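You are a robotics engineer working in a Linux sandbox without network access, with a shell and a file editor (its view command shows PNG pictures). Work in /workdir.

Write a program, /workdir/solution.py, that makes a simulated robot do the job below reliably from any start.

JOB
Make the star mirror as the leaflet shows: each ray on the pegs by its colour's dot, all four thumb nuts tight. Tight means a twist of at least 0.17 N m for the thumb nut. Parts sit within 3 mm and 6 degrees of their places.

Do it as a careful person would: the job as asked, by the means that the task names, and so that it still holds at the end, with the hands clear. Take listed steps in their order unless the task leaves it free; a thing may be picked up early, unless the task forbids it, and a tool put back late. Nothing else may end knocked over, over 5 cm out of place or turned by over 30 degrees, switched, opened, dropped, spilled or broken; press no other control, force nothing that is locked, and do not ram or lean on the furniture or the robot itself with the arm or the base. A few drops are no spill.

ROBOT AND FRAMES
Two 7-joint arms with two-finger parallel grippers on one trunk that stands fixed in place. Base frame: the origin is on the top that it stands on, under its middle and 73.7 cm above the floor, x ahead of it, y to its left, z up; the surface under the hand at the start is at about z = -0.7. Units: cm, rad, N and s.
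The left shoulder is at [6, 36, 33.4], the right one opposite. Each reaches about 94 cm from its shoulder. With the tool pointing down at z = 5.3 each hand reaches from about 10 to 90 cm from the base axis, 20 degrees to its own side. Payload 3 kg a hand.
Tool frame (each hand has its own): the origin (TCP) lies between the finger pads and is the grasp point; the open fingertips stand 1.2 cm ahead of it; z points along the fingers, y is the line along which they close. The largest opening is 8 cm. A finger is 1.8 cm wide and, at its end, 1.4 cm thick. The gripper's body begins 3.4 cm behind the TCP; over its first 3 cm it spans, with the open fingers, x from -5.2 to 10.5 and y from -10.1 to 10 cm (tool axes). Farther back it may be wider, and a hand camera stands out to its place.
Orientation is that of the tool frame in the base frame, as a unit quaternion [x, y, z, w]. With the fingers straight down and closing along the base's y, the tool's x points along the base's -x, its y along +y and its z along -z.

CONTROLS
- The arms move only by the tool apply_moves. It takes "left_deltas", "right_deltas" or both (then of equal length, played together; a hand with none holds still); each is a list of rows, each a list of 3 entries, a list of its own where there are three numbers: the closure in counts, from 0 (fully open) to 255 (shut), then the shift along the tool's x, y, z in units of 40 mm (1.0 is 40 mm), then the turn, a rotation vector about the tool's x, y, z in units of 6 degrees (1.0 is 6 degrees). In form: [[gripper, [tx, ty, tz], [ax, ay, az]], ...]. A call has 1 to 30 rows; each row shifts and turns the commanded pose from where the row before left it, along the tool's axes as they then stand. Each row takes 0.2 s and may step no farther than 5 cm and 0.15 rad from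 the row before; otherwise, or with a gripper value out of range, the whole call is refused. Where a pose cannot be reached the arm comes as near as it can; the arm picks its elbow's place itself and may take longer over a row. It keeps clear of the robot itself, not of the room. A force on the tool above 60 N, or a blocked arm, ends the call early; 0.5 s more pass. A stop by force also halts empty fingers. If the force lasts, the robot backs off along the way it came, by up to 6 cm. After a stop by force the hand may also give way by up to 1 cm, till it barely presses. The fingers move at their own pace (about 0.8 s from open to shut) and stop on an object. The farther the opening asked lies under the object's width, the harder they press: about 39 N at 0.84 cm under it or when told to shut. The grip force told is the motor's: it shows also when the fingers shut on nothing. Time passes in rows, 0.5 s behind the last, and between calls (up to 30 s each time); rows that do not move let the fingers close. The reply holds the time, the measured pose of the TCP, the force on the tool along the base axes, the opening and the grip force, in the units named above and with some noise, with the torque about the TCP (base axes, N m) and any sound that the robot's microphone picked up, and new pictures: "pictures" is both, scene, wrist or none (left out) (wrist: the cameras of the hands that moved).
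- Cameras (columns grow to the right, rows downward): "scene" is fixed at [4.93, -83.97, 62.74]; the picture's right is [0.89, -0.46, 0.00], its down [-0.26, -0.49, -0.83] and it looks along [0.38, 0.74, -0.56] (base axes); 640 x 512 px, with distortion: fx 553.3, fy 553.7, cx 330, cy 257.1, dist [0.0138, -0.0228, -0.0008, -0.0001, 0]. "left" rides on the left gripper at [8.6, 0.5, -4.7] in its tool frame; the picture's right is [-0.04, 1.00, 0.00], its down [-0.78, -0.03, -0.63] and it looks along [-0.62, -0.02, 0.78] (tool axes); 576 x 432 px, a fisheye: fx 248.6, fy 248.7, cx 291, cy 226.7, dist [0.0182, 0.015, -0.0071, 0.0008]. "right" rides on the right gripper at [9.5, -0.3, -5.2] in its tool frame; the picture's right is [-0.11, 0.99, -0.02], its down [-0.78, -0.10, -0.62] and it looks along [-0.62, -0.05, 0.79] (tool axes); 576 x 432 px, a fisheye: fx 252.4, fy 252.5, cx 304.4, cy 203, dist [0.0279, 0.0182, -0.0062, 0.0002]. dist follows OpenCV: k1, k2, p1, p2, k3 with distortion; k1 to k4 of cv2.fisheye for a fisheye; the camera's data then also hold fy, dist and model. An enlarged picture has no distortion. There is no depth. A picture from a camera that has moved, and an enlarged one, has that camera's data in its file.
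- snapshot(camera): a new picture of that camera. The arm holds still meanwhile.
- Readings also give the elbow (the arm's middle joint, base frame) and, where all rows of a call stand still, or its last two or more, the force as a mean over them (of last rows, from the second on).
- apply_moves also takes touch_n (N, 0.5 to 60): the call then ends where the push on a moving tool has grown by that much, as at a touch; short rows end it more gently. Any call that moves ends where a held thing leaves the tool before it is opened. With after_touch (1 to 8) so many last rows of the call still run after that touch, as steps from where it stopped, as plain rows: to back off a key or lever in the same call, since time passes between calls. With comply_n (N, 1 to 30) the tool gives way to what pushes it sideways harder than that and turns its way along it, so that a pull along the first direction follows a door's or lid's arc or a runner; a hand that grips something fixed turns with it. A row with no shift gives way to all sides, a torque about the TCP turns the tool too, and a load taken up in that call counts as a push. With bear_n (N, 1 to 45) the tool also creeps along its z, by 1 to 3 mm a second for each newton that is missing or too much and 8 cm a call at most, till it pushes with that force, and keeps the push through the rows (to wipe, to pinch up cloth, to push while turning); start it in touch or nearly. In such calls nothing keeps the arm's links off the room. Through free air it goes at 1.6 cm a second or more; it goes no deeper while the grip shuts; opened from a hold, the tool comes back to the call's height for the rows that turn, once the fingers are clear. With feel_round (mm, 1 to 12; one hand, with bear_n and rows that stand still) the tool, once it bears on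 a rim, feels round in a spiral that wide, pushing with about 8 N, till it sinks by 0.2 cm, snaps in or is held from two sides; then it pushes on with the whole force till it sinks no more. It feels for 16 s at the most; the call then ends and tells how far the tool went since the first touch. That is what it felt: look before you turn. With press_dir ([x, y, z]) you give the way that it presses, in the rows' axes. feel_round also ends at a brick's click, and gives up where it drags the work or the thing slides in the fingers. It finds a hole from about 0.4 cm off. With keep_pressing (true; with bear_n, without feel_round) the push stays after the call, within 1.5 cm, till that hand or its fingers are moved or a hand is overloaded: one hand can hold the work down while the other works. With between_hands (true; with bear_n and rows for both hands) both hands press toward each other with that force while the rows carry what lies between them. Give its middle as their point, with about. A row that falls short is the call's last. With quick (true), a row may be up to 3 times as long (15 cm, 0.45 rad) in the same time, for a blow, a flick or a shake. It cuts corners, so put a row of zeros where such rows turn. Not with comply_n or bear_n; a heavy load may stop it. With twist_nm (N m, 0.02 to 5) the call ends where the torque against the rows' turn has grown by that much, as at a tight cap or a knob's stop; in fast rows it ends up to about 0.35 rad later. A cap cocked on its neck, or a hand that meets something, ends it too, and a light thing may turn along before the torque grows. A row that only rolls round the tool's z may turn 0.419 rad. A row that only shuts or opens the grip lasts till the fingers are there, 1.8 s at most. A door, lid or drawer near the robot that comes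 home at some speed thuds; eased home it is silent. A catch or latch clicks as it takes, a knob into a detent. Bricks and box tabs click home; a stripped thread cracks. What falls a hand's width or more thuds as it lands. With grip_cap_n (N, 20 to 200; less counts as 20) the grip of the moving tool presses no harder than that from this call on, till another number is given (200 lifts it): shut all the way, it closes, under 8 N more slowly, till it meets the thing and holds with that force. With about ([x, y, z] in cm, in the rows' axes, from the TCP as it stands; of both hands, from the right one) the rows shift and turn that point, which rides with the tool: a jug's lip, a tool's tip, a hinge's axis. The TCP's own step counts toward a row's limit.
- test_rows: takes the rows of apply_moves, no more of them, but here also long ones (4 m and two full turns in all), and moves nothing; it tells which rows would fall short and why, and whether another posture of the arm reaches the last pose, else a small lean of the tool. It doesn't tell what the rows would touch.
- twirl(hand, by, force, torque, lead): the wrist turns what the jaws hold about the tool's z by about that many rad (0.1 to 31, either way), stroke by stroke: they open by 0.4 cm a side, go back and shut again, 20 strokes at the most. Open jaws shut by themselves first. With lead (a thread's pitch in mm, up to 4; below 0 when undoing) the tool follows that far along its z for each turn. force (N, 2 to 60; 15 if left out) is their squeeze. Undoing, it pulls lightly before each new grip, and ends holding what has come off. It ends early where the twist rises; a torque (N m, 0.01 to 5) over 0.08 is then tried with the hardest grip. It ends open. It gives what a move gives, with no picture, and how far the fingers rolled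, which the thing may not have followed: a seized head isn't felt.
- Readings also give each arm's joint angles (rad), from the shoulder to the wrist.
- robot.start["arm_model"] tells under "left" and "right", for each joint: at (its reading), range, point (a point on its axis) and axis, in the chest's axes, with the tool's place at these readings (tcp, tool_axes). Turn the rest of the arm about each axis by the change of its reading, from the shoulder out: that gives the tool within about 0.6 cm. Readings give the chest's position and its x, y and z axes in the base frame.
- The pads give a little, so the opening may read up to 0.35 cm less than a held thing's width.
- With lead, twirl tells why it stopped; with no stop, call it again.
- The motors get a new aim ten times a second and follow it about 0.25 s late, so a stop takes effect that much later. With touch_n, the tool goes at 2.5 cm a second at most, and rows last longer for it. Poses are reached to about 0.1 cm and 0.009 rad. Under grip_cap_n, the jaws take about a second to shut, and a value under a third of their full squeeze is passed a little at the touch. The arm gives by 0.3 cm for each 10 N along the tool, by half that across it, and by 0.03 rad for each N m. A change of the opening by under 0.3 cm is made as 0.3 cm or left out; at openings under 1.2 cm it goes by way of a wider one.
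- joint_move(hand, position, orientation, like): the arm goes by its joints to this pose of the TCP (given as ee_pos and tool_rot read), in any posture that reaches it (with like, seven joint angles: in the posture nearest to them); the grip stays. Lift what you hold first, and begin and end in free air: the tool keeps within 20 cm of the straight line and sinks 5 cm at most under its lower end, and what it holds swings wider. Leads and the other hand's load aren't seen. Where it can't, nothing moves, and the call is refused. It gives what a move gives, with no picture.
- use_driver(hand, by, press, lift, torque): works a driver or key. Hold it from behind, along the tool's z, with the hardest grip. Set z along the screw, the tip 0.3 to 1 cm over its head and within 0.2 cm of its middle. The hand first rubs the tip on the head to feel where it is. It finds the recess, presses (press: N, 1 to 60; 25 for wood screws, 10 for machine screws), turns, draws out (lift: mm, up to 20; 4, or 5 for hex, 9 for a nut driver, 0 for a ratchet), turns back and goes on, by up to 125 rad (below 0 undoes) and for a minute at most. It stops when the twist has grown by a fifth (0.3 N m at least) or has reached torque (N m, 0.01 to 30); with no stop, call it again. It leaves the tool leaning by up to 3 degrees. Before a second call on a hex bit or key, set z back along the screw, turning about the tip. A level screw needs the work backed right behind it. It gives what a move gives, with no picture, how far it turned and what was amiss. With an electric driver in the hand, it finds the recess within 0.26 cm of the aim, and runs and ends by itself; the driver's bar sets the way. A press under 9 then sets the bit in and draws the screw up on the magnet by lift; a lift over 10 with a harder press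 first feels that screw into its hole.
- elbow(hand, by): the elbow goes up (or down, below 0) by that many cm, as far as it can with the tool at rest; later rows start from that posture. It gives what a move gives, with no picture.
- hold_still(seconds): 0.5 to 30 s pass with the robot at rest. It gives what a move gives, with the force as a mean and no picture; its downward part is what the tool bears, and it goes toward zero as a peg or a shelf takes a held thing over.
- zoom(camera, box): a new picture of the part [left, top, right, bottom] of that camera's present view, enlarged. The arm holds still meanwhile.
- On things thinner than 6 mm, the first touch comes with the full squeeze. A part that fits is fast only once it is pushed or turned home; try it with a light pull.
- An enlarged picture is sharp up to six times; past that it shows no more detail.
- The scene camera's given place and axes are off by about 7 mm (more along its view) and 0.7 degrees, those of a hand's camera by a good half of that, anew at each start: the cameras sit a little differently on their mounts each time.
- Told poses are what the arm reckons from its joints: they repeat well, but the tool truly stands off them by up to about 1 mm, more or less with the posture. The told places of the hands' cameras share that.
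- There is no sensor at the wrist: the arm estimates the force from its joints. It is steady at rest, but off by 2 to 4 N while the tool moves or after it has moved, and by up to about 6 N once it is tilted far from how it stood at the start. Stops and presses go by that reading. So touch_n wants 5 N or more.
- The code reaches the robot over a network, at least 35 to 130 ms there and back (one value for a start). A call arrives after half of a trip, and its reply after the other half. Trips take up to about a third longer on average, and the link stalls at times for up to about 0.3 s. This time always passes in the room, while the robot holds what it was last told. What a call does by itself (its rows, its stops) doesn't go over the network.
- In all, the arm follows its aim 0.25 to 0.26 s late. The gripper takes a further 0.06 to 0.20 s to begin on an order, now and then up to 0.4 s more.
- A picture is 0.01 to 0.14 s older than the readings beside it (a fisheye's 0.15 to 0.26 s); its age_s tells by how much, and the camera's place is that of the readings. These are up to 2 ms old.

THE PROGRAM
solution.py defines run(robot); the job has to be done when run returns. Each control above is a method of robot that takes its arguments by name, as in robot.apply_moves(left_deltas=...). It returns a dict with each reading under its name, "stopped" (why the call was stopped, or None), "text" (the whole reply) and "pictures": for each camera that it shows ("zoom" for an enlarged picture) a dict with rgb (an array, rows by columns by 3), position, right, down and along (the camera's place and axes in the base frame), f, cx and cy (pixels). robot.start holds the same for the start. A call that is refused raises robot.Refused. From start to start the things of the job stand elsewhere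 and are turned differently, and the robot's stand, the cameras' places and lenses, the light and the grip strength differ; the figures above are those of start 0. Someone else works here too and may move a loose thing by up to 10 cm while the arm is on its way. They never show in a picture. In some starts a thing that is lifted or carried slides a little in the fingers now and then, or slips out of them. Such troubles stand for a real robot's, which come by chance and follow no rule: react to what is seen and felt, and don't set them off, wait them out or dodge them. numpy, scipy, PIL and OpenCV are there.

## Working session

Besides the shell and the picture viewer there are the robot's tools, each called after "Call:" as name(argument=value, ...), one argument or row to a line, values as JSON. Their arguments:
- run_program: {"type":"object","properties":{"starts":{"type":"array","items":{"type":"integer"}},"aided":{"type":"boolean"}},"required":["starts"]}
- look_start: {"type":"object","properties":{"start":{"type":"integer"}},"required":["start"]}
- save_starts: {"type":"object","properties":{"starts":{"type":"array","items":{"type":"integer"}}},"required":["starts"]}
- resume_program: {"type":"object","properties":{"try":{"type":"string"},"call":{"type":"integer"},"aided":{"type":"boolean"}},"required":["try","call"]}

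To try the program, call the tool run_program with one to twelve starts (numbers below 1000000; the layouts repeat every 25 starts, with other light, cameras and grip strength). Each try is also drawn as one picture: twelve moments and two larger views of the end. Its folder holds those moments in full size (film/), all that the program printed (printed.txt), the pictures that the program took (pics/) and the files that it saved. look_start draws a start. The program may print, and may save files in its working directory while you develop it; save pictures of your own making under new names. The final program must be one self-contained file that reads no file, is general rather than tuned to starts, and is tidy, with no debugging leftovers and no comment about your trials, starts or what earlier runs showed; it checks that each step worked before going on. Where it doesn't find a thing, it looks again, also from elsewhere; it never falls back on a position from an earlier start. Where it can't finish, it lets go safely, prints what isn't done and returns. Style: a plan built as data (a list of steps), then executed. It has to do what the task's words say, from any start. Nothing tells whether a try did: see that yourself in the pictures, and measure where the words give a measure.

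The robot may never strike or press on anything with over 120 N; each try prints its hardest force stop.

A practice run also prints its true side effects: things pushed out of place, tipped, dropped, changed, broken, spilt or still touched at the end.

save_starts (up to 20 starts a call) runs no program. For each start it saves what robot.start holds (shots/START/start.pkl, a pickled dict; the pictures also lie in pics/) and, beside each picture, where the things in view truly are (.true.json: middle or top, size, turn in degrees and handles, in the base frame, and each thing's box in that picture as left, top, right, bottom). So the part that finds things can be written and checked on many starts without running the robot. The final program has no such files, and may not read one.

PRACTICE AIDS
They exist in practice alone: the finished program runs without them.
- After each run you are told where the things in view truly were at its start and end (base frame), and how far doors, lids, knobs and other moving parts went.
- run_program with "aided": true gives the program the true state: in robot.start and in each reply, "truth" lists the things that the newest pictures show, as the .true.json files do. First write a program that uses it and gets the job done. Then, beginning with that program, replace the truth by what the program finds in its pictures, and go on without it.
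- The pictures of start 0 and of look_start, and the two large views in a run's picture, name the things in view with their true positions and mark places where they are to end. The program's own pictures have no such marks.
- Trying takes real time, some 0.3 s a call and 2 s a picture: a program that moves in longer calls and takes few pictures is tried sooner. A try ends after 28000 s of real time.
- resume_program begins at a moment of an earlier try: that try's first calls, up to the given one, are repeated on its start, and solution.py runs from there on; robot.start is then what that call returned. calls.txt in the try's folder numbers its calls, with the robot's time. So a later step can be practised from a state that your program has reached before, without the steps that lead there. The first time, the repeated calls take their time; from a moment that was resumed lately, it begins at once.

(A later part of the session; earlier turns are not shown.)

View /workdir/m.png

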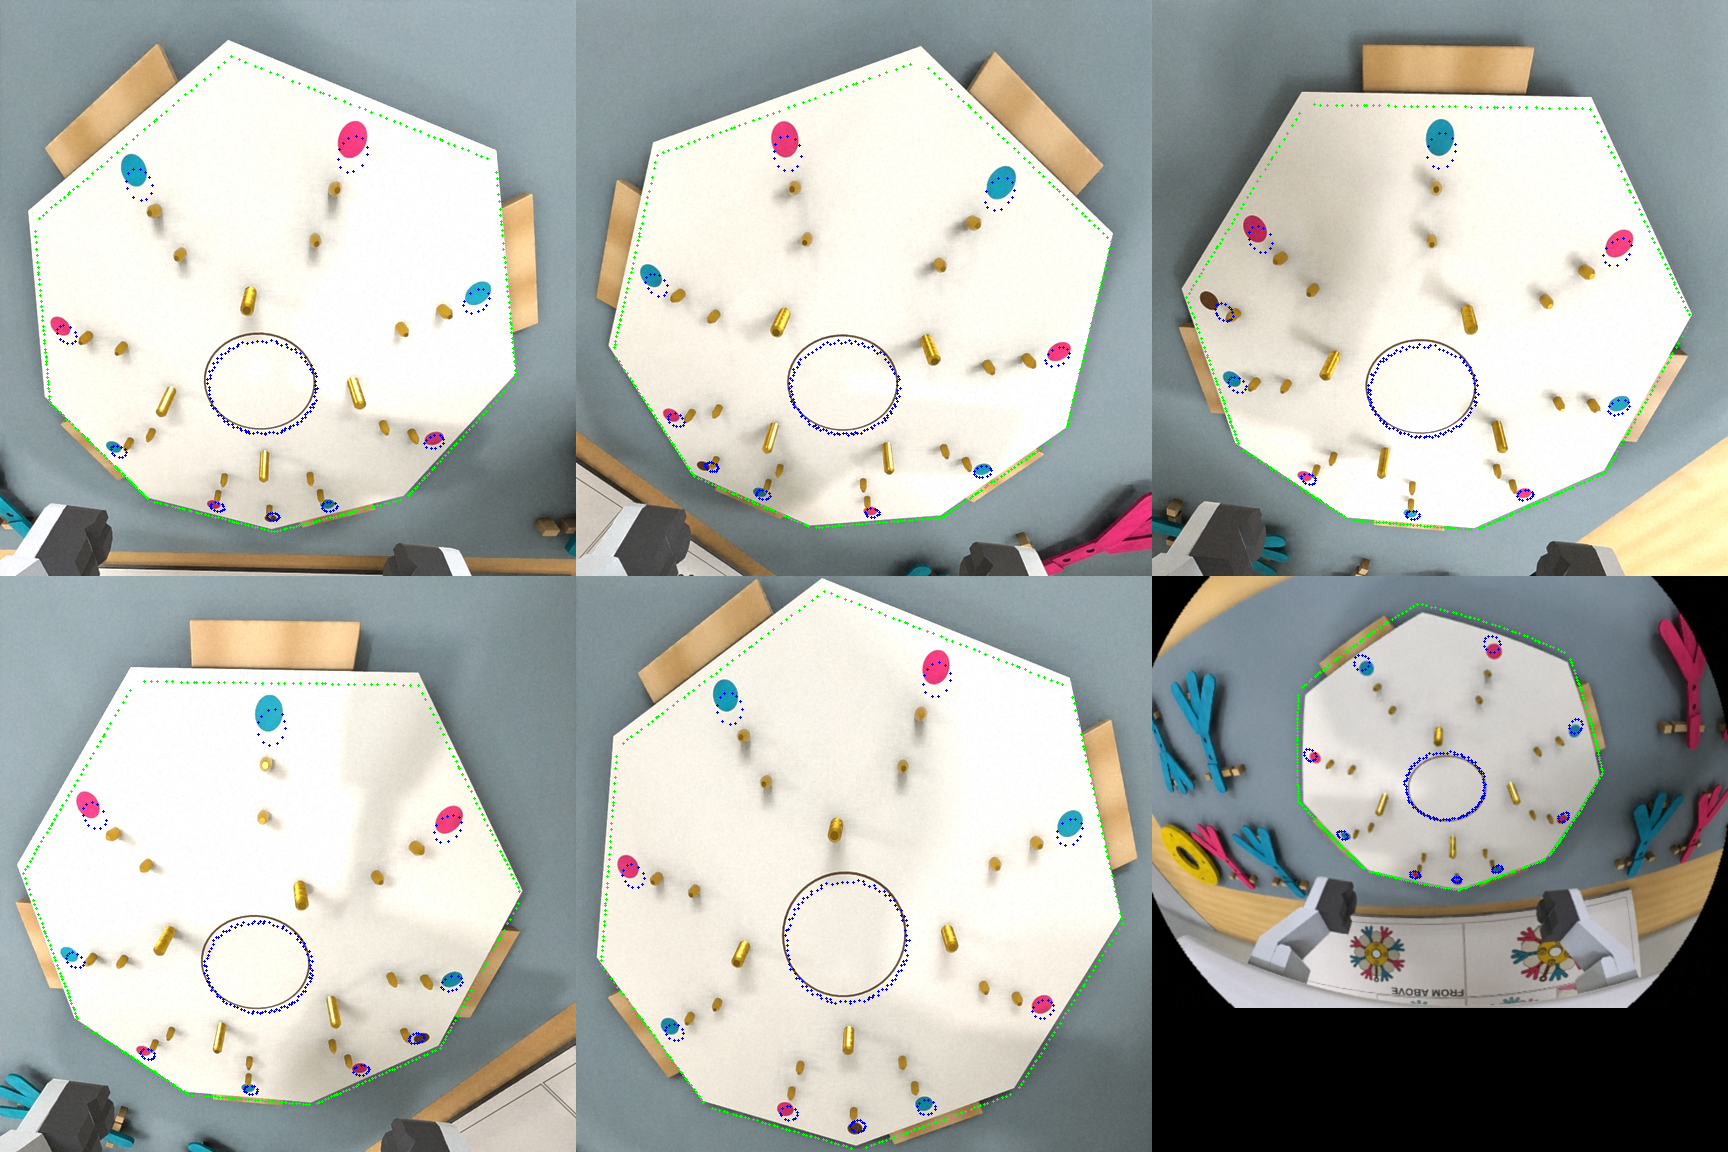

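```bash
cd /workdir && ls && cat build.sh && wc -l src/*.py && cat src/a_head.py src/b_kin.py
```

```text
__pycache__
build.sh
collect.py
data.py
dump.py
dump2.py
geo.py
k.py
lib0.py
lib1.py
m.png
mont.py
pics
runs
shots
solution.py
src
start0
top.py
#!/bin/bash
# usage: build.sh [extra files]
cat src/*.py > k.py
cat k.py "$@" > solution.py
python3 -m py_compile solution.py
  100 src/a_head.py
   97 src/b_kin.py
  209 src/c_body.py
  111 src/d_shape.py
    8 src/e_kit.py
  145 src/f_vision.py
  670 total
"""Assembles the star mirror: rays, hanger strap, mirror, clamp ring and four thumb nuts.

Lengths are in cm and angles in rad. A pose is a 4 x 4 matrix in the base frame.
"""
import copy
import itertools
from dataclasses import dataclass, field

import cv2
import numpy as np
from scipy import ndimage
from scipy.optimize import least_squares
from scipy.spatial.transform import Rotation

HANDS = ("left", "right")
UP = np.array([0.0, 0.0, 1.0])
DEG = np.pi / 180


class Trouble(Exception):
    """A step did not work out as planned."""


# ---------------------------------------------------------------- poses

def spin(axis, angle):
    """Rotation matrices about a coordinate axis (0, 1, 2), for one angle or many."""
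    angle = np.asarray(angle, float)
    i, j = (axis + 1) % 3, (axis + 2) % 3
    out = np.zeros(angle.shape + (3, 3))
    out[..., axis, axis] = 1
    out[..., i, i] = out[..., j, j] = np.cos(angle)
    out[..., j, i] = np.sin(angle)
    out[..., i, j] = -out[..., j, i]
    return out


def pose(place=(0, 0, 0), axes=np.eye(3)):
    out = np.eye(4)
    out[:3, :3], out[:3, 3] = axes, place
    return out


def flat(place, yaw=0.0):
    return pose(place, spin(2, yaw))


def inverse(frame):
    return pose(-frame[:3, :3].T @ frame[:3, 3], frame[:3, :3].T)


def apply(frame, points):
    return np.asarray(points, float) @ frame[:3, :3].T + frame[:3, 3]


def shifted(frame, by):
    return pose(frame[:3, 3] + by, frame[:3, :3])


def nudge(six):
    """The pose made of a shift and a rotation vector."""
    return pose(six[:3], Rotation.from_rotvec(six[3:6]).as_matrix())


def gap(a, b):
    """The shift and rotation vector, in the axes of a, that take a to b."""
    step = inverse(a) @ b
    return np.r_[step[:3, 3], Rotation.from_matrix(step[:3, :3]).as_rotvec()]


def yaw_of(frame):
    return np.arctan2(frame[1, 0], frame[0, 0])


def tilt_of(frame):
    return np.arccos(np.clip(frame[2, 2], -1, 1))


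def wrap(angle, period=2 * np.pi):
    return (angle + period / 2) % period - period / 2


def norm(vectors):
    return np.linalg.norm(vectors, axis=-1)


def unit(vectors):
    return vectors / (norm(vectors)[..., None] + 1e-12)


def polar(radius, angle, z=0.0):
    radius, angle, z = np.broadcast_arrays(radius, angle, z)
    return np.stack([radius * np.cos(angle), radius * np.sin(angle), z], -1)


def pointing_down(place, yaw=0.0, lean=0.0):
    """A tool pose. At yaw 0 the camera is on the robot's side; a lean over 0 raises the camera."""
    return pose(place, spin(2, yaw) @ spin(1, np.pi + lean))


# ---------------------------------------------------------------- the arms' geometry

# Balls that cover an arm: link (7 is the tool), place in that link's frame, radius.
BALLS = np.array(
    [(0, 0, y, 0, 6.0) for y in (-7, 0, 7)]
    + [(0, 0, y, -8, 6.0) for y in (-4, 4)]
    + [(1, 0, y, z, 6.0) for y, z in ((-4, 8), (4, 8), (0, 15), (0, 22))]
    + [(3, 0, y, 0, 5.8) for y in (-5.5, 5.5)]
    + [(3, -8.25, 0, z, 5.8) for z in (6, 13, 19)]
    + [(4, 0, y, z, r) for s in (-1, 1) for y, z, r in ((7 * s, -13, 3.5), (9 * s, -7, 3.5), (7 * s, 0, 5.2))]
    + [(5, 0, 0, 0, 5.0)]
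    + [(5, -8.8, 0, z, 4.7) for z in (-3.5, 2, 7)]
    + [(7, 0, y, -5.8, 2.4) for y in np.linspace(-8, 8, 7)]
    + [(7, 0, y, -9.0, 3.1) for y in np.linspace(-7.4, 7.4, 5)]
    + [(7, -3.2, 0, -8.1, 2.4), (7, 5, 0, -8.5, 2.0), (7, 9.8, 0, -6.0, 2.3)])
LINK, RADIUS = BALLS[:, 0].astype(int), BALLS[:, 4]


class Arm:
    """Kinematics of one arm; the left one's joints count mirrored."""

    def __init__(self, model, chest):
        point, axis = np.array(model["point"]), np.array(model["axis"])
        self.shoulder = point[0] + chest
        self.sign = np.where(np.arange(7) % 2, 1, np.sign(axis[0, 2]))
        self.low, self.high = np.array(model["range"]).T
        crank = norm(point[3] - point[2])
        self.upper = np.array([crank, 0, norm(point[2] - point[1])])
        self.fore = np.array([-crank, 0, abs((point[4] - point[3]) @ axis[4])])
        hand = np.array(model["tcp"]) - point[5]
        self.hand = np.array([-norm(np.cross(hand, axis[6])), 0, abs(hand @ axis[6])])

    def links(self, joints):
        """Axes and origins of the seven links and the tool, for rows of joint angles."""
        joints = np.atleast_2d(joints) * self.sign
        axes, origin, out = np.eye(3), np.tile(self.shoulder, (len(joints), 1)), []
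        for k in range(7):
            if k in (3, 4):
                origin = origin + axes @ (self.upper if k == 3 else self.fore)
            axes = axes @ spin(1 if k % 2 else 2, joints[:, k])
            out.append((axes, origin))
        out.append((axes, origin + out[5][0] @ self.hand))
        return np.stack([a for a, _ in out], 1), np.stack([o for _, o in out], 1)

    def tool(self, joints):
        axes, origins = self.links(joints)
        return pose(origins[0, 7], axes[0, 7])

    def balls(self, joints):
        axes, origins = self.links(joints)
        return np.einsum("nbij,bj->nbi", axes[:, LINK], BALLS[:, 1:4]) + origins[:, LINK]

    def slack(self, joints):
        """How far each joint is from the nearer end of its range."""
        return np.minimum(joints - self.low, self.high - joints)

    def postures(self, tool, step=0.04):
        """The joint angles that reach a tool pose, sampled along the last joint."""
        q7 = np.arange(self.low[6], self.high[6], step) * self.sign[6]
        axes6 = tool[:3, :3] @ spin(2, -q7)
        back = self.shoulder - tool[:3, 3] + axes6 @ self.hand
        a, b = norm(self.upper), norm(self.fore)
        bend = (norm(back) ** 2 - a * a - b * b) / (2 * a * b)
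        q4 = np.arccos(np.clip(bend, -1, 1)) + np.arcsin(self.upper[0] / a) - np.arcsin(self.fore[0] / b)
        v = -(spin(1, -q4) @ self.upper + self.fore)
        u = np.einsum("nij,ni->nj", axes6, back)
        sine = -u[:, 1] / v[:, 0]
        real = (np.abs(bend) < 1) & (np.abs(sine) < 1)
        q7, q4, axes6, u, v, sine = (x[real] for x in (q7, q4, axes6, u, v, sine))
        found = []
        for q5 in (np.arcsin(sine), wrap(np.pi - np.arcsin(sine))):
            q6 = np.arctan2(v[:, 0] * np.cos(q5), v[:, 2]) - np.arctan2(u[:, 0], u[:, 2])
            q6 = wrap(q6 - 1) + 1
            m = axes6 @ spin(1, -q6) @ spin(2, -q5) @ spin(1, -q4)
            for s in (1, -1):
                q1 = np.arctan2(s * m[:, 1, 2], s * m[:, 0, 2])
                q3 = np.arctan2(s * m[:, 2, 1], -s * m[:, 2, 0])
                q2 = s * np.arccos(np.clip(m[:, 2, 2], -1, 1))
                found.append(np.stack([q1, q2, q3, q4, q5, q6, q7], 1) * self.sign)
        found = np.concatenate(found)
        return found[self.slack(found).min(1) > 0]

    def follow(self, joints, places, axes):
        """Moves each posture as little as possible onto a tool pose; also tells which got there."""
        joints = np.array(np.atleast_2d(joints), float)
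        for _ in range(7):
            link_axes, origins = self.links(joints)
            turn = Rotation.from_matrix(axes @ link_axes[:, 7].transpose(0, 2, 1)).as_rotvec()
            miss = np.c_[(places - origins[:, 7]) / 40, turn]
            about = link_axes[:, np.arange(7), :, [2, 1, 2, 1, 2, 1, 2]].transpose(1, 0, 2) * self.sign[:, None]
            rates = np.concatenate([np.cross(about, origins[:, 7:] - origins[:, :7]) / 40, about], 2)
            square = rates.transpose(0, 2, 1) @ rates + 1e-4 * np.eye(6)
            step = (rates @ np.linalg.solve(square, miss[..., None]))[..., 0]
            joints += step / np.maximum(1, np.abs(step).max(1, keepdims=True) / 0.4)
        return joints, norm(miss) < 2e-3
```

```bash
cd /workdir && cat src/c_body.py src/d_shape.py src/e_kit.py
```

```text
# ---------------------------------------------------------------- moving

TIP = 1.2           # from the TCP to the fingertips
TABLE = -0.7        # about where the table top is
STILL = [0.0, 0.0, 0.0]


class Body:
    """Moves both arms and keeps them clear of each other and of the room."""

    def __init__(self, robot):
        self.robot = robot
        self.now = dict(robot.start)
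        chest = np.array(self.now["chest position"])
        self.arms = {hand: Arm(self.now["arm_model"][hand], chest) for hand in HANDS}
        self.aim = {hand: self.tool(hand) for hand in HANDS}
        self.closure = dict.fromkeys(HANDS, 0)
        self.load = {hand: np.zeros((0, 3)) for hand in HANDS}
        self.room = None
        self.random = np.random.default_rng(0)

    def call(self, name, **arguments):
        reply = getattr(self.robot, name)(**arguments)
        self.now.update(reply)
        return reply

    def tool(self, hand):
        return pose(self.now[hand + "_ee_pos"], Rotation.from_quat(self.now[hand + "_tool_rot"]).as_matrix())

    def joints(self, hand):
        return np.array(self.now[hand + "_joint angles"])

    def width(self, hand):
        return self.now[hand + "_width"]

    def force(self, hand):
        return np.array(self.now[hand + "_ft_force"])

    def clearance(self, hand, joints):
        """The room that each posture leaves beyond the safety margins; below 0 is too close."""
        arm, other = self.arms[hand], HANDS[hand == "left"]
        balls = arm.balls(joints)
        outer, upper = LINK >= 4, LINK <= 1

        def from_post(centre, radius, top):
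            return np.hypot(norm(balls[..., :2] - centre), np.maximum(balls[..., 2] - top, 0)) - radius

        def from_balls(mine, centres, radii):
            return (norm(mine[:, :, None] - centres[:, None]) - radii).min(2)

        own = np.minimum(from_post(arm.shoulder[:2], 9.6, 33), from_post(arm.shoulder[:2] - (7, 0), 12.5, 4))
        own[:, upper] = np.inf
        own[:, outer] = np.minimum(own[:, outer], from_balls(balls[:, outer], balls[:, upper], RADIUS[upper] + 2))
        gaps = [own, from_post((0, 0), 8, 90), from_post(self.arms[other].shoulder[:2], 10, 33),
                from_balls(balls, self.arms[other].balls(self.joints(other)), RADIUS + 3)]
        if self.room is not None:
            x, y, z = np.moveaxis(apply(inverse(self.room), balls), -1, 0)
            leaflet = np.maximum.reduce([0.82 * (15.5 - x) + 0.57 * (z + 1.5), np.abs(y) - 29, z - 30])
            work = np.hypot(np.maximum(np.hypot(x, y) - 5.5, 0), np.maximum(z - 2.3, 0)) - 0.4
            gaps += [leaflet, 34 - x, 58 - y, RADIUS + 3 * (np.minimum(z - 1.0, work) - RADIUS)]
        return (np.minimum.reduce(gaps) - RADIUS).min(1)

    def stances(self, hand, way, count=4):
        """Good postures for the first pose of a way, from which the arm can follow all of it.

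        Returns (cost, joints) pairs, the best first.
        """
        arm = self.arms[hand]
        first = arm.postures(way[0])
        first = first[(arm.slack(first).min(1) > 0.04) & (np.abs(first[:, [0, 2]]).max(1) < 2.3)]
        first = first[::len(first) // 90 + 1]
        joints, room, slack = first, np.full(len(first), np.inf), np.full(first.shape, np.inf)
        for tool in way:
            if not len(first):
                return []
            joints, reached = arm.follow(joints, tool[:3, 3], tool[:3, :3])
            room, slack = np.minimum(room, self.clearance(hand, joints)), np.minimum(slack, arm.slack(joints))
            keep = reached & (room > 0) & (slack.min(1) > 0.04) & (joints[:, 3] > 0.75)
            first, joints, room, slack = first[keep], joints[keep], room[keep], slack[keep]
        cost = (np.maximum(0, 3 - room) + 6 * np.maximum(0, 0.3 - slack).sum(1) + first[:, 2] ** 2
                + 0.4 * np.abs(first[:, 4]) + 3 * np.maximum(0, 1.3 - first[:, 3])
                + 0.1 * np.abs(first - self.joints(hand)).sum(1))
        best = []
        for k in np.argsort(cost):
            if len(best) < count and all(np.abs(first[k] - taken).max() > 0.3 for _, taken in best):
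                best.append((cost[k], first[k]))
        return best

    def lowest(self, hand, joints):
        """The height of the lowest point of the fingers and of what they hold."""
        axes, origins = self.arms[hand].links(joints)
        reach = self.width(hand) / 2 + 1.4
        points = np.vstack([[(x, y, TIP) for x in (-1, 1) for y in (-reach, reach)], self.load[hand]])
        return origins[:, 7, 2] + (axes[:, 7, 2] @ points.T).min(1)

    def passable(self, hand, start, end, floor, room, ceiling=np.inf):
        between = np.linspace(start, end, int(np.abs(end - start).max() / 0.06) + 2)
        low = self.lowest(hand, between)
        return floor <= low.min() and low.max() <= ceiling and self.clearance(hand, between).min() >= room

    def levelled(self, hand, start, end, lift, scatter):
        """Postures from start to end that keep the tool's height and attitude even."""
        arm = self.arms[hand]
        share = np.linspace(0, 1, int(np.abs(end - start).max() / 0.45) + 4)[:, None]
        joints = start + share * (end - start) + np.sin(np.pi * share) * self.random.normal(0, scatter, 7)
        axes, places = (x[:, 7] for x in arm.links(joints))
        places[:, 2] = places[0, 2] + share[:, 0] * (places[-1, 2] - places[0, 2]) + lift
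        places[:, :2] += unit(places[:, :2] - arm.shoulder[:2]) * self.random.uniform(-0.3, 1) * lift
        wanted = unit(axes[0, :, 2] + share * (axes[-1, :, 2] - axes[0, :, 2]))
        axes = Rotation.from_rotvec(np.cross(axes[:, :, 2], wanted)).as_matrix() @ axes
        joints = np.clip(arm.follow(joints, places, axes)[0], arm.low + 0.05, arm.high - 0.05)
        return [start, *joints[1:-1], end]

    def route(self, hand, end, tries):
        """A few postures that lead to the given one through free air, or None."""
        start = self.joints(hand)
        ends = np.array([start, end])
        heights = self.lowest(hand, ends)
        floor = min(heights.min() - 0.5, TABLE + (5.5 if self.room is not None else 30))
        room = min(0, self.clearance(hand, ends).min() - 0.1)
        for k in tries:
            lift = min(1.5 * k, 22) * self.random.uniform(0.3, 1)
            way, kept, at = self.levelled(hand, start, end, lift, min(0.02 * k, 0.5)), [], 0
            while at is not None and at < len(way) - 1:
                at = next((j for j in range(len(way) - 1, at, -1)
                           if self.passable(hand, way[at], way[j], floor, room, heights.max() + lift + 2.5)), None)
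                kept.append(at)
            if at is not None:
                return [way[j] for j in kept]
        return None

    def swing(self, hand, joints):
        tool = self.arms[hand].tool(joints)
        reply = self.call("joint_move", hand=hand, position=tool[:3, 3].tolist(), like=joints.tolist(),
                          orientation=Rotation.from_matrix(tool[:3, :3]).as_quat().tolist())
        self.aim[hand] = self.tool(hand) if reply["stopped"] else tool
        if reply["stopped"]:
            raise Trouble(reply["stopped"])

    def travel(self, hand, way):
        """Takes the hand to the first pose of a way, in a posture that suits the rest of it."""
        stances = self.stances(hand, way)
        for tries, (_, end) in itertools.product((range(20), range(10, 50)), stances):
            route = self.route(hand, end, tries)
            try:
                for joints in route or []:
                    self.swing(hand, joints)
            except self.robot.Refused:
                continue
            if route:
                return
        raise Trouble(f"the {hand} arm finds no clear way to {np.round(way[0][:3, 3])}")

    def rows(self, hand, goal, step):
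        start = self.aim[hand]
        whole = gap(start, goal)
        count = int(max(norm(whole[:3]) / step, norm(whole[3:]) / 0.1)) + 1
        marks = [start @ nudge(whole * k / count) for k in range(count + 1)]
        steps = [gap(a, b) for a, b in zip(marks, marks[1:])]
        return [[self.closure[hand], (s[:3] / 4).tolist(), (s[3:] / (6 * DEG)).tolist()] for s in steps]

    def slide(self, hand, goal, step=1.5, touch=None):
        """Moves the tool in a straight line. With touch (N), tells whether it met something."""
        start, rows = self.aim[hand], self.rows(hand, goal, step)
        options = {"touch_n": touch} if touch else {}
        for k in range(0, len(rows), 30):
            stopped = self.call("apply_moves", **{hand + "_deltas": rows[k:k + 30]}, **options)["stopped"]
            if stopped:
                whole, done = gap(start, goal), gap(start, self.tool(hand))
                self.aim[hand] = start @ nudge(whole * (done @ whole) / (whole @ whole + 1e-9))
                if touch and "as was asked" in stopped:
                    return True
                raise Trouble(stopped)
        short = norm(gap(goal, self.tool(hand))[:3]) > (1.0 if touch else 0.5)
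        self.aim[hand] = self.tool(hand) if short else goal
        if short:
            raise Trouble(f"the {hand} arm fell short of {np.round(goal[:3, 3], 1)}")
        return False

    def settle(self, hand, goal):
        """Brings the tool as near to a pose in free air as the motors' steps allow.

        Returns the pose that had to be commanded for that.
        """
        self.slide(hand, goal)
        for _ in range(4):
            miss = goal[:3, 3] - self.tool(hand)[:3, 3]
            far = np.abs(miss) > (0.055, 0.055, 0.1)
            if not far.any():
                break
            self.slide(hand, shifted(self.aim[hand], far * (miss - 0.025 * np.sign(miss))))
        return self.aim[hand]

    def wait(self, hand, count=1, **options):
        return self.call("apply_moves", **{hand + "_deltas": [[self.closure[hand], STILL, STILL]] * count}, **options)

    def open_to(self, hand, width, **options):
        closure = int(round(np.clip(255 * (1 - width / 8), 0, 255)))
        if closure != self.closure[hand] or abs(self.width(hand) - width) > 0.2:
            self.closure[hand] = closure
            self.wait(hand, **options)

    def lookout(self, hand, shift=(0, 0, 0)):
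        """Parks a hand high up with its camera facing the table."""
        place = np.array([39, 0.8 * self.arms[hand].shoulder[1], 45]) + shift
        if norm(self.tool(hand)[:3, 3] - place) > 1:
            self.travel(hand, [pointing_down(place, 0, 30 * DEG)])


# ---------------------------------------------------------------- shapes

def disc(radius, centre=(0, 0)):
    return lambda p: norm(p - centre[:2]) - radius


def stick(start, end, radius):
    start, run = np.array(start, float), np.subtract(end, start)
    return lambda p: norm(p - start - np.clip((p - start) @ run / (run @ run), 0, 1)[..., None] * run) - radius


def polygon(sides, radius):
    """A regular polygon with a corner on the x axis."""
    pitch = 2 * np.pi / sides
    return lambda p: (norm(p) * np.cos(np.arctan2(p[..., 1], p[..., 0]) % pitch - pitch / 2)
                      - radius * np.cos(pitch / 2))


def beyond(x, side):
    return lambda p: side * (x - p[..., 0])


def joined(*outlines):
    return lambda p: np.minimum.reduce([outline(p) for outline in outlines])


def without(outline, *cuts):
    return lambda p: np.maximum.reduce([outline(p)] + [-cut(p) for cut in cuts])


def trace(outline, low, high, spacing):
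    """Points on an outline (a signed distance function) and their outward normals."""
    def slope(p):
        return unit(np.stack([outline(p + d) - outline(p - d) for d in 1e-4 * np.eye(2)], -1))

    axes = [np.arange(a - spacing, b + spacing, spacing) for a, b in zip(low, high)]
    points = np.stack(np.meshgrid(*axes), -1).reshape(-1, 2)
    points = points[np.abs(outline(points)) < spacing / 2]
    points -= outline(points)[:, None] * slope(points)
    normals = slope(points)
    along = 0.03 * normals[:, ::-1] * (1, -1)
    smooth = np.abs([outline(points + along), outline(points - along)]).max(0) < 0.005
    return points[smooth], normals[smooth]


def box_span(starts, ways, low, high):
    """Where rays enter and leave a box."""
    ways = np.where(np.abs(ways) < 1e-9, 1e-9, ways)
    a, b = (low - starts) / ways, (high - starts) / ways
    return np.maximum(np.minimum(a, b).max(-1), 0), np.maximum(a, b).min(-1)


class Shape:
    """A solid made of flat layers (bottom, top, outline), with printed marks at height 0."""

    def __init__(self, low, high, layers, marks=(), spacing=0.12, traced=None):
        self.low = np.array([*low, min(layer[0] for layer in layers)])
        self.high = np.array([*high, max(layer[1] for layer in layers)])
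        self.cell = max(self.high[0] - self.low[0], 3) / 1100
        grid = np.stack(np.meshgrid(*[np.arange(a, b + self.cell, self.cell) for a, b in zip(low, high)],
                                    indexing="ij"), -1)
        self.under, self.over = np.full(grid.shape[:2], np.inf), np.full(grid.shape[:2], -np.inf)
        for bottom, top, outline in layers:
            inside = outline(grid) < 0
            self.under[inside] = np.minimum(self.under[inside], bottom)
            self.over[inside] = np.maximum(self.over[inside], top)
        edges = []
        for bottom, top, outline in layers[:traced]:
            points, normals = (np.pad(x, ((0, 0), (0, 1))) for x in trace(outline, low, high, spacing))
            for z, side in ((top, 1), (bottom, -1)):
                at, across = points + z * UP, 0.025 * (normals - side * UP)
                sharp = ~self.holds(at + across) & ~self.holds(at - across)
                edges.append(np.c_[at, normals, np.full(len(at), side)][sharp])
        for outline in marks:
            points, normals = (np.pad(x, ((0, 0), (0, 1))) for x in trace(outline, low, high, spacing))
            edges.append(np.c_[points, normals, np.ones(len(points))])
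        edges = np.concatenate(edges)
        self.points, self.normals, self.sides = edges[:, :3], edges[:, 3:6], edges[:, 6]

    def scaled(self, by):
        other = copy.copy(self)
        for name in ("low", "high", "cell", "under", "over", "points"):
            setattr(other, name, getattr(self, name) * by)
        return other

    @property
    def middle(self):
        return (self.low + self.high) / 2

    @property
    def radius(self):
        return (self.high[0] - self.low[0]) / 2

    def cells(self, points):
        index = np.rint((points[..., :2] - self.low[:2]) / self.cell).astype(int)
        return tuple(np.moveaxis(np.clip(index, 0, np.array(self.over.shape) - 1), -1, 0))

    def holds(self, points):
        cells = self.cells(points)
        return (self.under[cells] < points[..., 2]) & (points[..., 2] < self.over[cells])

    def stops(self, starts, ways, length=np.inf):
        """Which rays run into the solid."""
        enter, leave = box_span(starts, ways, self.low, self.high)
        leave = np.minimum(leave, length)
        hit = enter < leave
        steps = enter[hit, None] + (leave - enter)[hit, None] * np.linspace(0.05, 1, 24) ** 1.5
        hit[hit] = self.holds(starts[hit, None] + steps[..., None] * ways[hit, None]).any(1)
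        return hit


# ---------------------------------------------------------------- the kit

@dataclass
class Kind:
    name: str
    colour: str
    shape: Shape
    creases: bool = False
```

```bash
cd /workdir && cat src/f_vision.py geo.py data.py collect.py mont.py
```

```text
# ---------------------------------------------------------------- seeing

HUES = {"pink": (336, 22), "teal": (186, 26), "brown": (22, 16), "yellow": (43, 19)}


class View:
    """A hand camera's picture, with the poses of the camera and of the tool that carries it."""

    def __init__(self, picture, camera, width):
        self.rgb = picture["rgb"].astype(np.float32)
        self.focal = np.array([picture["f"], picture.get("fy", picture["f"])])
        self.centre = np.array([picture["cx"], picture["cy"]])
        self.fisheye = picture.get("dist")
        self.camera, self.width = camera, width
        self.tool = camera.told(picture) @ inverse(camera.told_mount)
        self.soft = cv2.GaussianBlur(self.rgb, (0, 0), 0.7)
        self.tints = {}

    @property
    def frame(self):
        return self.tool @ self.camera.mount

    def pixels(self, seen):
        """Pixels of points given in the camera's axes."""
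        if self.fisheye is None:
            return self.centre + self.focal * seen[..., :2] / np.maximum(seen[..., 2:], 0.1)
        angle = np.arctan2(norm(seen[..., :2]), seen[..., 2])
        angle = angle * np.polyval([*self.fisheye[::-1], 1], angle ** 2)
        return self.centre + self.focal * angle[..., None] * unit(seen[..., :2])

    def project(self, points):
        return self.pixels(apply(inverse(self.frame), points))

    def shows(self, pixels, margin=3):
        inside = ((pixels > margin) & (pixels < np.array(self.rgb.shape[1::-1]) - 1 - margin)).all(-1)
        return inside if self.fisheye is None else inside & (norm(pixels - self.centre) < 265)

    def magnification(self, point):
        """Pixels to the cm, across the line of sight."""
        return norm(self.project(point + 0.1 * self.frame[:3, 0]) - self.project(point)) / 0.1

    @staticmethod
    def sample(image, pixels):
        return cv2.remap(image, np.clip(pixels, -9, 9999).astype(np.float32), None, cv2.INTER_LINEAR,
                         borderMode=cv2.BORDER_REPLICATE)

    def tint(self, colour):
        """How strongly each pixel shows a colour, from 0 to 1."""
        if colour not in self.tints:
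            hue, depth, value = cv2.split(cv2.cvtColor(self.soft / self.camera.white + 2, cv2.COLOR_RGB2HSV))
            if colour == "white":
                self.tints[colour] = (1 - depth) * value / np.percentile(value, 98)
            else:
                middle, spread = HUES[colour]
                self.tints[colour] = depth * np.clip((spread + 8 - np.abs(wrap(hue - middle, 360))) / 8, 0, 1)
        return self.tints[colour]

    def behind_hand(self, points):
        """Which points the gripper hides."""
        starts = apply(inverse(self.tool), points)
        ways, half = self.camera.mount[:3, 3] - starts, self.width / 2
        hidden = np.less(*box_span(starts, ways, (-3.3, -10.5, -12), (3.3, 10.5, -3.2)))
        for side in ((1, 1, 1), (1, -1, 1)):
            for low, high in (((-1.0, half - 0.08, -0.9), (1.0, half + 1.6, TIP + 0.1)),
                              ((-1.2, half + 0.4, -3.4), (1.2, half + 2.9, -0.3))):
                hidden |= np.less(*box_span(starts * side, ways * side, low, high))
        return hidden

    def outline(self, shape, frame, others=(), every=1):
        """The edge points of a shape that are in sight: points, pixels, normals, which are its rim."""
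        points, normals, sides = shape.points[::every], shape.normals[::every], shape.sides[::every]
        eye = self.frame[:3, 3]
        starts = points + 1.5 * shape.cell * (normals + sides[:, None] * UP)
        ways = apply(inverse(frame), eye) - starts
        clear = ~shape.stops(starts, ways)
        rim = ((ways * normals).sum(1) > 0) != (ways[:, 2] * sides > 0)
        rim &= ~shape.stops(starts, -ways)
        outward = apply(frame, starts)
        clear &= ~self.behind_hand(outward)
        for other, other_frame in others:
            local = apply(inverse(other_frame), outward)
            clear &= ~other.stops(local, apply(inverse(other_frame), eye) - local, 1)
        pixels = self.project(apply(frame, points))
        along = self.project(apply(frame, points + 0.01 * np.cross(UP, normals))) - pixels
        across = unit(along[:, ::-1] * (1, -1))
        across *= np.where((across * (self.project(outward) - pixels)).sum(1) < 0, -1, 1)[:, None]
        clear &= self.shows(pixels)
        return points[clear], pixels[clear], across[clear], rim[clear]

    def edges(self, kind, frame, reach, others=()):
        """Pairs a thing's edge points with the picture's edges up to reach (cm) beside them."""
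        points, pixels, across, rim = self.outline(kind.shape, frame, others)
        if not kind.creases:
            points, pixels, across, rim = points[rim], pixels[rim], across[rim], rim[rim]
        if not len(points):
            return Edges(self, points, pixels, across, np.zeros(0))
        span = np.clip(reach * self.magnification(apply(frame, kind.shape.middle)), 2.5, 40)
        offsets = np.arange(-np.ceil(span) - 3, np.ceil(span) + 3.1, 0.5)
        line = pixels[:, None] + offsets[:, None] * across[:, None]
        along = (across[:, ::-1] * (1, -1))[:, None]
        profile = np.mean([self.sample(self.soft, line + k * along) for k in (-2, -1, 0, 1, 2)], 0)
        slope = norm(np.roll(profile, -2, 1) - np.roll(profile, 2, 1))
        strength = slope ** 2 / (slope ** 2 + (4 + 0.06 * profile.max(-1)) ** 2)
        tint = self.sample(self.tint(kind.colour), line)
        fall = np.clip((np.roll(tint, 5, 1) - np.roll(tint, -5, 1)) / 0.15, 0.4 if kind.creases else 0, 1)
        strength *= np.where(rim[:, None], fall, 0.8)
        before, after = np.roll(slope, 1, 1), np.roll(slope, -1, 1)
        strength *= (slope > before) & (slope >= after) & (np.abs(offsets) <= span)
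        pick = np.arange(len(points)), np.argmax(strength * np.exp(-(offsets / span) ** 2), 1)
        fine = 0.25 * (after - before)[pick] / np.maximum((2 * slope - before - after)[pick], 1e-6)
        found = pixels + (offsets[pick[1]] + np.clip(fine, -0.3, 0.3))[:, None] * across
        return Edges(self, points, found, across, np.where(strength[pick] > 0.12, strength[pick], 0))


@dataclass
class Edges:
    view: View
    points: np.ndarray
    pixels: np.ndarray
    across: np.ndarray
    weights: np.ndarray

    def misses(self, seen_as, scale=1.0):
        """How many pixels each edge is off, for a pose of the thing in the camera's axes."""
        return ((self.view.pixels(apply(seen_as, self.points * scale)) - self.pixels) * self.across).sum(1)

    def costs(self, seen_as, slack, scale=1.0):
        misses = self.misses(seen_as, scale) / slack
        return np.sign(misses) * np.sqrt(self.weights * np.log1p(misses ** 2))


class Camera:
    """A hand camera, whose told mount and colour cast are corrected on the backboard."""

    def __init__(self, picture, tool):
        self.told_mount = inverse(tool) @ self.told(picture)
        self.mount = self.told_mount
        self.white = np.ones(3, np.float32)

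    @staticmethod
    def told(picture):
        axes = np.array([picture["right"], picture["down"], picture["along"]]).T
        return pose(picture["position"], Rotation.from_matrix(axes).as_matrix())


from k import *
from data import *
from mont import mont
def views(run):
    L=load(run); cams={}
    for e in L:
        if 'pic' in e:
            if e['hand'] not in cams: cams[e['hand']]=Camera(e['pic'],e['tool'])
            e['v']=View(e['pic'],cams[e['hand']],e['width'])
    return L,cams
def top(v,frame,half,res,img=None):
    a=np.arange(-half,half+1e-6,res); X,Y=np.meshgrid(a,a)
    return v.sample(v.rgb if img is None else img,v.project(apply(frame,np.stack([X,-Y,0*X],-1))))
def draw(v,shape,frame,others=(),z=2):
    im=cv2.resize(v.rgb[...,::-1].astype('u1'),None,fx=z,fy=z,interpolation=cv2.INTER_CUBIC)
    _,px,_,rim=v.outline(shape,frame,others)
    for p,r in zip(px,rim): cv2.circle(im,tuple(np.rint((p+.5)*z-.5).astype(int)),1,(0,255,0) if r else (255,0,0),-1)
    return im
def board(rd=8.72,dr=.42,rb=9.0,br=.36,c0=2.4,c1=2.5):
    A=(np.arange(8)+.5)*np.pi/4
    return Shape((-10.6,-10.6),(10.6,10.6),[(-.8,0,polygon(8,10.5))],[joined(*[disc(dr,p) for p in polar(rd,A)],disc(br,(rb,0))),without(disc(c1),disc(c0))],.2)
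import pickle,glob,cv2,numpy as np
RUNS=sorted(glob.glob('runs/009_*')+glob.glob('runs/010_*'))
def load(run):
    L=pickle.load(open(run+'/log.pkl','rb'))
    for e in L:
        if 'pic' in e: e['pic']['rgb']=cv2.imdecode(e['pic']['rgb'],1)
    return L
import sys,pickle,time,traceback
def project(pic,P):
    d=np.atleast_2d(P)-pic['position']
    x,y,z=d@pic['right'],d@pic['down'],d@pic['along']
    r=np.hypot(x,y)+1e-12; t=np.arctan2(r,z); k=pic['dist']
    td=t*(1+k[0]*t**2+k[1]*t**4+k[2]*t**6+k[3]*t**8)
    return np.c_[pic['cx']+pic['f']*td*x/r,pic['cy']+pic['fy']*td*y/r]
LOG=[]
def main(robot):
    b=Body(robot); truth={(t['name'],tuple(t['centre'])):t for t in robot.start['truth']}
    cur={}
    def rec(tag,h,pic,**k):
        pic=dict(pic); pic['rgb']=cv2.imencode('.png',pic['rgb'])[1]
        LOG.append(dict(tag=tag,hand=h,pic=pic,tool=b.tool(h),width=b.width(h),joints=b.joints(h),**k))
    def snap(h,tag,**k):
        b.wait(h)
        r=robot.snapshot(camera=h); cur[h]=r['pictures'][h]; rec(tag+'_snap',h,cur[h],**k)
        for t in r['truth']: truth[(t['name'],tuple(t['centre']))]=t
    def zoom(h,c,rad,tag,**k):
        uv=project(cur[h],np.array(c)+polar(rad,np.linspace(0,6.28,16)))
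        lo=np.maximum(uv.min(0),0); hi=np.minimum(uv.max(0),[575,431])
        r=robot.zoom(camera=h,box=[int(lo[0]),int(lo[1]),int(hi[0]),int(hi[1])]); rec(tag,h,r['pictures']['zoom'],**k)
    rays=np.array([t['centre'] for t in truth.values() if 'ray' in t['name']]); C=rays.mean(0)
    yaw=([t for t in truth.values() if 'leaf' in t['name']][0]['yaw']+90)*DEG
    for h in HANDS:
        b.slide(h,shifted(b.tool(h),UP*(36-b.tool(h)[2,3])),4)
    for h in HANDS: b.lookout(h)
    b.room=flat(C,yaw)
    for h in HANDS:
        snap(h,'look'); s=1 if h=='left' else -1
        zoom(h,C,14,'lookboard'); zoom(h,apply(b.room,(0,s*22,0)),20,'look'); zoom(h,apply(b.room,(0,s*40,0)),20,'look')
    for h in HANDS:
        for dy,z,off in [(0,9,0),(60,9,0),(120,9,0),(-60,9,0),(0,20,0)]:
            T=pointing_down(C+UP*z,(dy if h=='right' else -dy)*DEG)
            try: t=time.time(); b.travel(h,[T]); print(h,dy,time.time()-t,b.now['clock'])
            except Trouble as e: print(e); continue
            snap(h,'cal'); zoom(h,C,10,'cal')
        for t in sorted(truth.values(),key=lambda t:t['name']):
            c=np.array(t['centre']); n=t['name'].split()[-1]
            if n not in('ray','strap','nut','ring','mirror') or (apply(inverse(b.room),c)[1]>0)!=(h=='left'): continue
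            if n=='ray' and abs(apply(inverse(b.room),c)[1])>22.5: continue
            y0=(t['yaw']+(90 if n=='strap' else 0))*DEG
            opts=[]
            for lean in (0,8,-8,16,25):
                for y in (y0+np.arange(2)*np.pi if n in('ray','strap') else np.arange(8)*np.pi/4):
                    G=pointing_down(c+UP*1,y,lean*DEG); way=[G@pose((0,0,-8)),G@pose((0,0,-2.5)),G]
                    st=b.stances(h,way)
                    if st: opts.append((st[0][0],len(opts),way,y,lean))
                if opts: break
            if not opts: print('UNREACH',n,c); continue
            _,_,way,y,lean=min(opts)
            try:
                t0=time.time(); b.open_to(h,{'ray':3,'strap':3,'nut':4,'ring':5,'mirror':7}[n]); b.travel(h,way); print(n,c,round(y/DEG),lean,b.joints(h),round(time.time()-t0,1),b.now['clock'])
                rad={'ray':6,'strap':5.5,'nut':2.2,'ring':6.2,'mirror':3.5}[n]
                snap(h,n,true=t); zoom(h,c,rad,n,true=t); b.slide(h,way[1]); snap(h,n,true=t); zoom(h,c,rad,n,true=t); b.slide(h,way[0])
            except Trouble as e: print('TROUBLE',e)
        b.lookout(h)
    LOG.append(dict(tag='truth',truth=list(truth.values())))
def run(robot):
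    old=sys.stdout; sys.stdout=open('log.txt','w')
    orig=Body.swing
    def sw(self,h,j):
        try: orig(self,h,j)
        except robot.Refused as e: print('  refused',e,self.joints(h),j.round(2)); raise
    Body.swing=sw
    try: main(robot)
    except Exception: traceback.print_exc(file=sys.stdout)
    finally:
        pickle.dump(LOG,open('log.pkl','wb')); sys.stdout.close(); sys.stdout=old
import sys,cv2,numpy as np
def mont(ims,cols=3,out='m.png',scale=1):
    ims=[cv2.imread(i) if isinstance(i,str) else i for i in ims]
    ims=[cv2.cvtColor(i,cv2.COLOR_GRAY2BGR) if i.ndim==2 else i for i in ims]
    if scale!=1: ims=[cv2.resize(i,None,fx=scale,fy=scale,interpolation=cv2.INTER_AREA if scale<1 else cv2.INTER_CUBIC) for i in ims]
    h=max(i.shape[0] for i in ims);w=max(i.shape[1] for i in ims)
    cols=min(cols,len(ims))
    rows=(len(ims)+cols-1)//cols
    M=np.zeros((rows*h,cols*w,3),np.uint8)
    for k,i in enumerate(ims): M[k//cols*h:k//cols*h+i.shape[0],k%cols*w:k%cols*w+i.shape[1]]=i
    cv2.imwrite(out,M)
if __name__=='__main__':
    mont(sys.argv[3:],int(sys.argv[1]),scale=float(sys.argv[2]))
```

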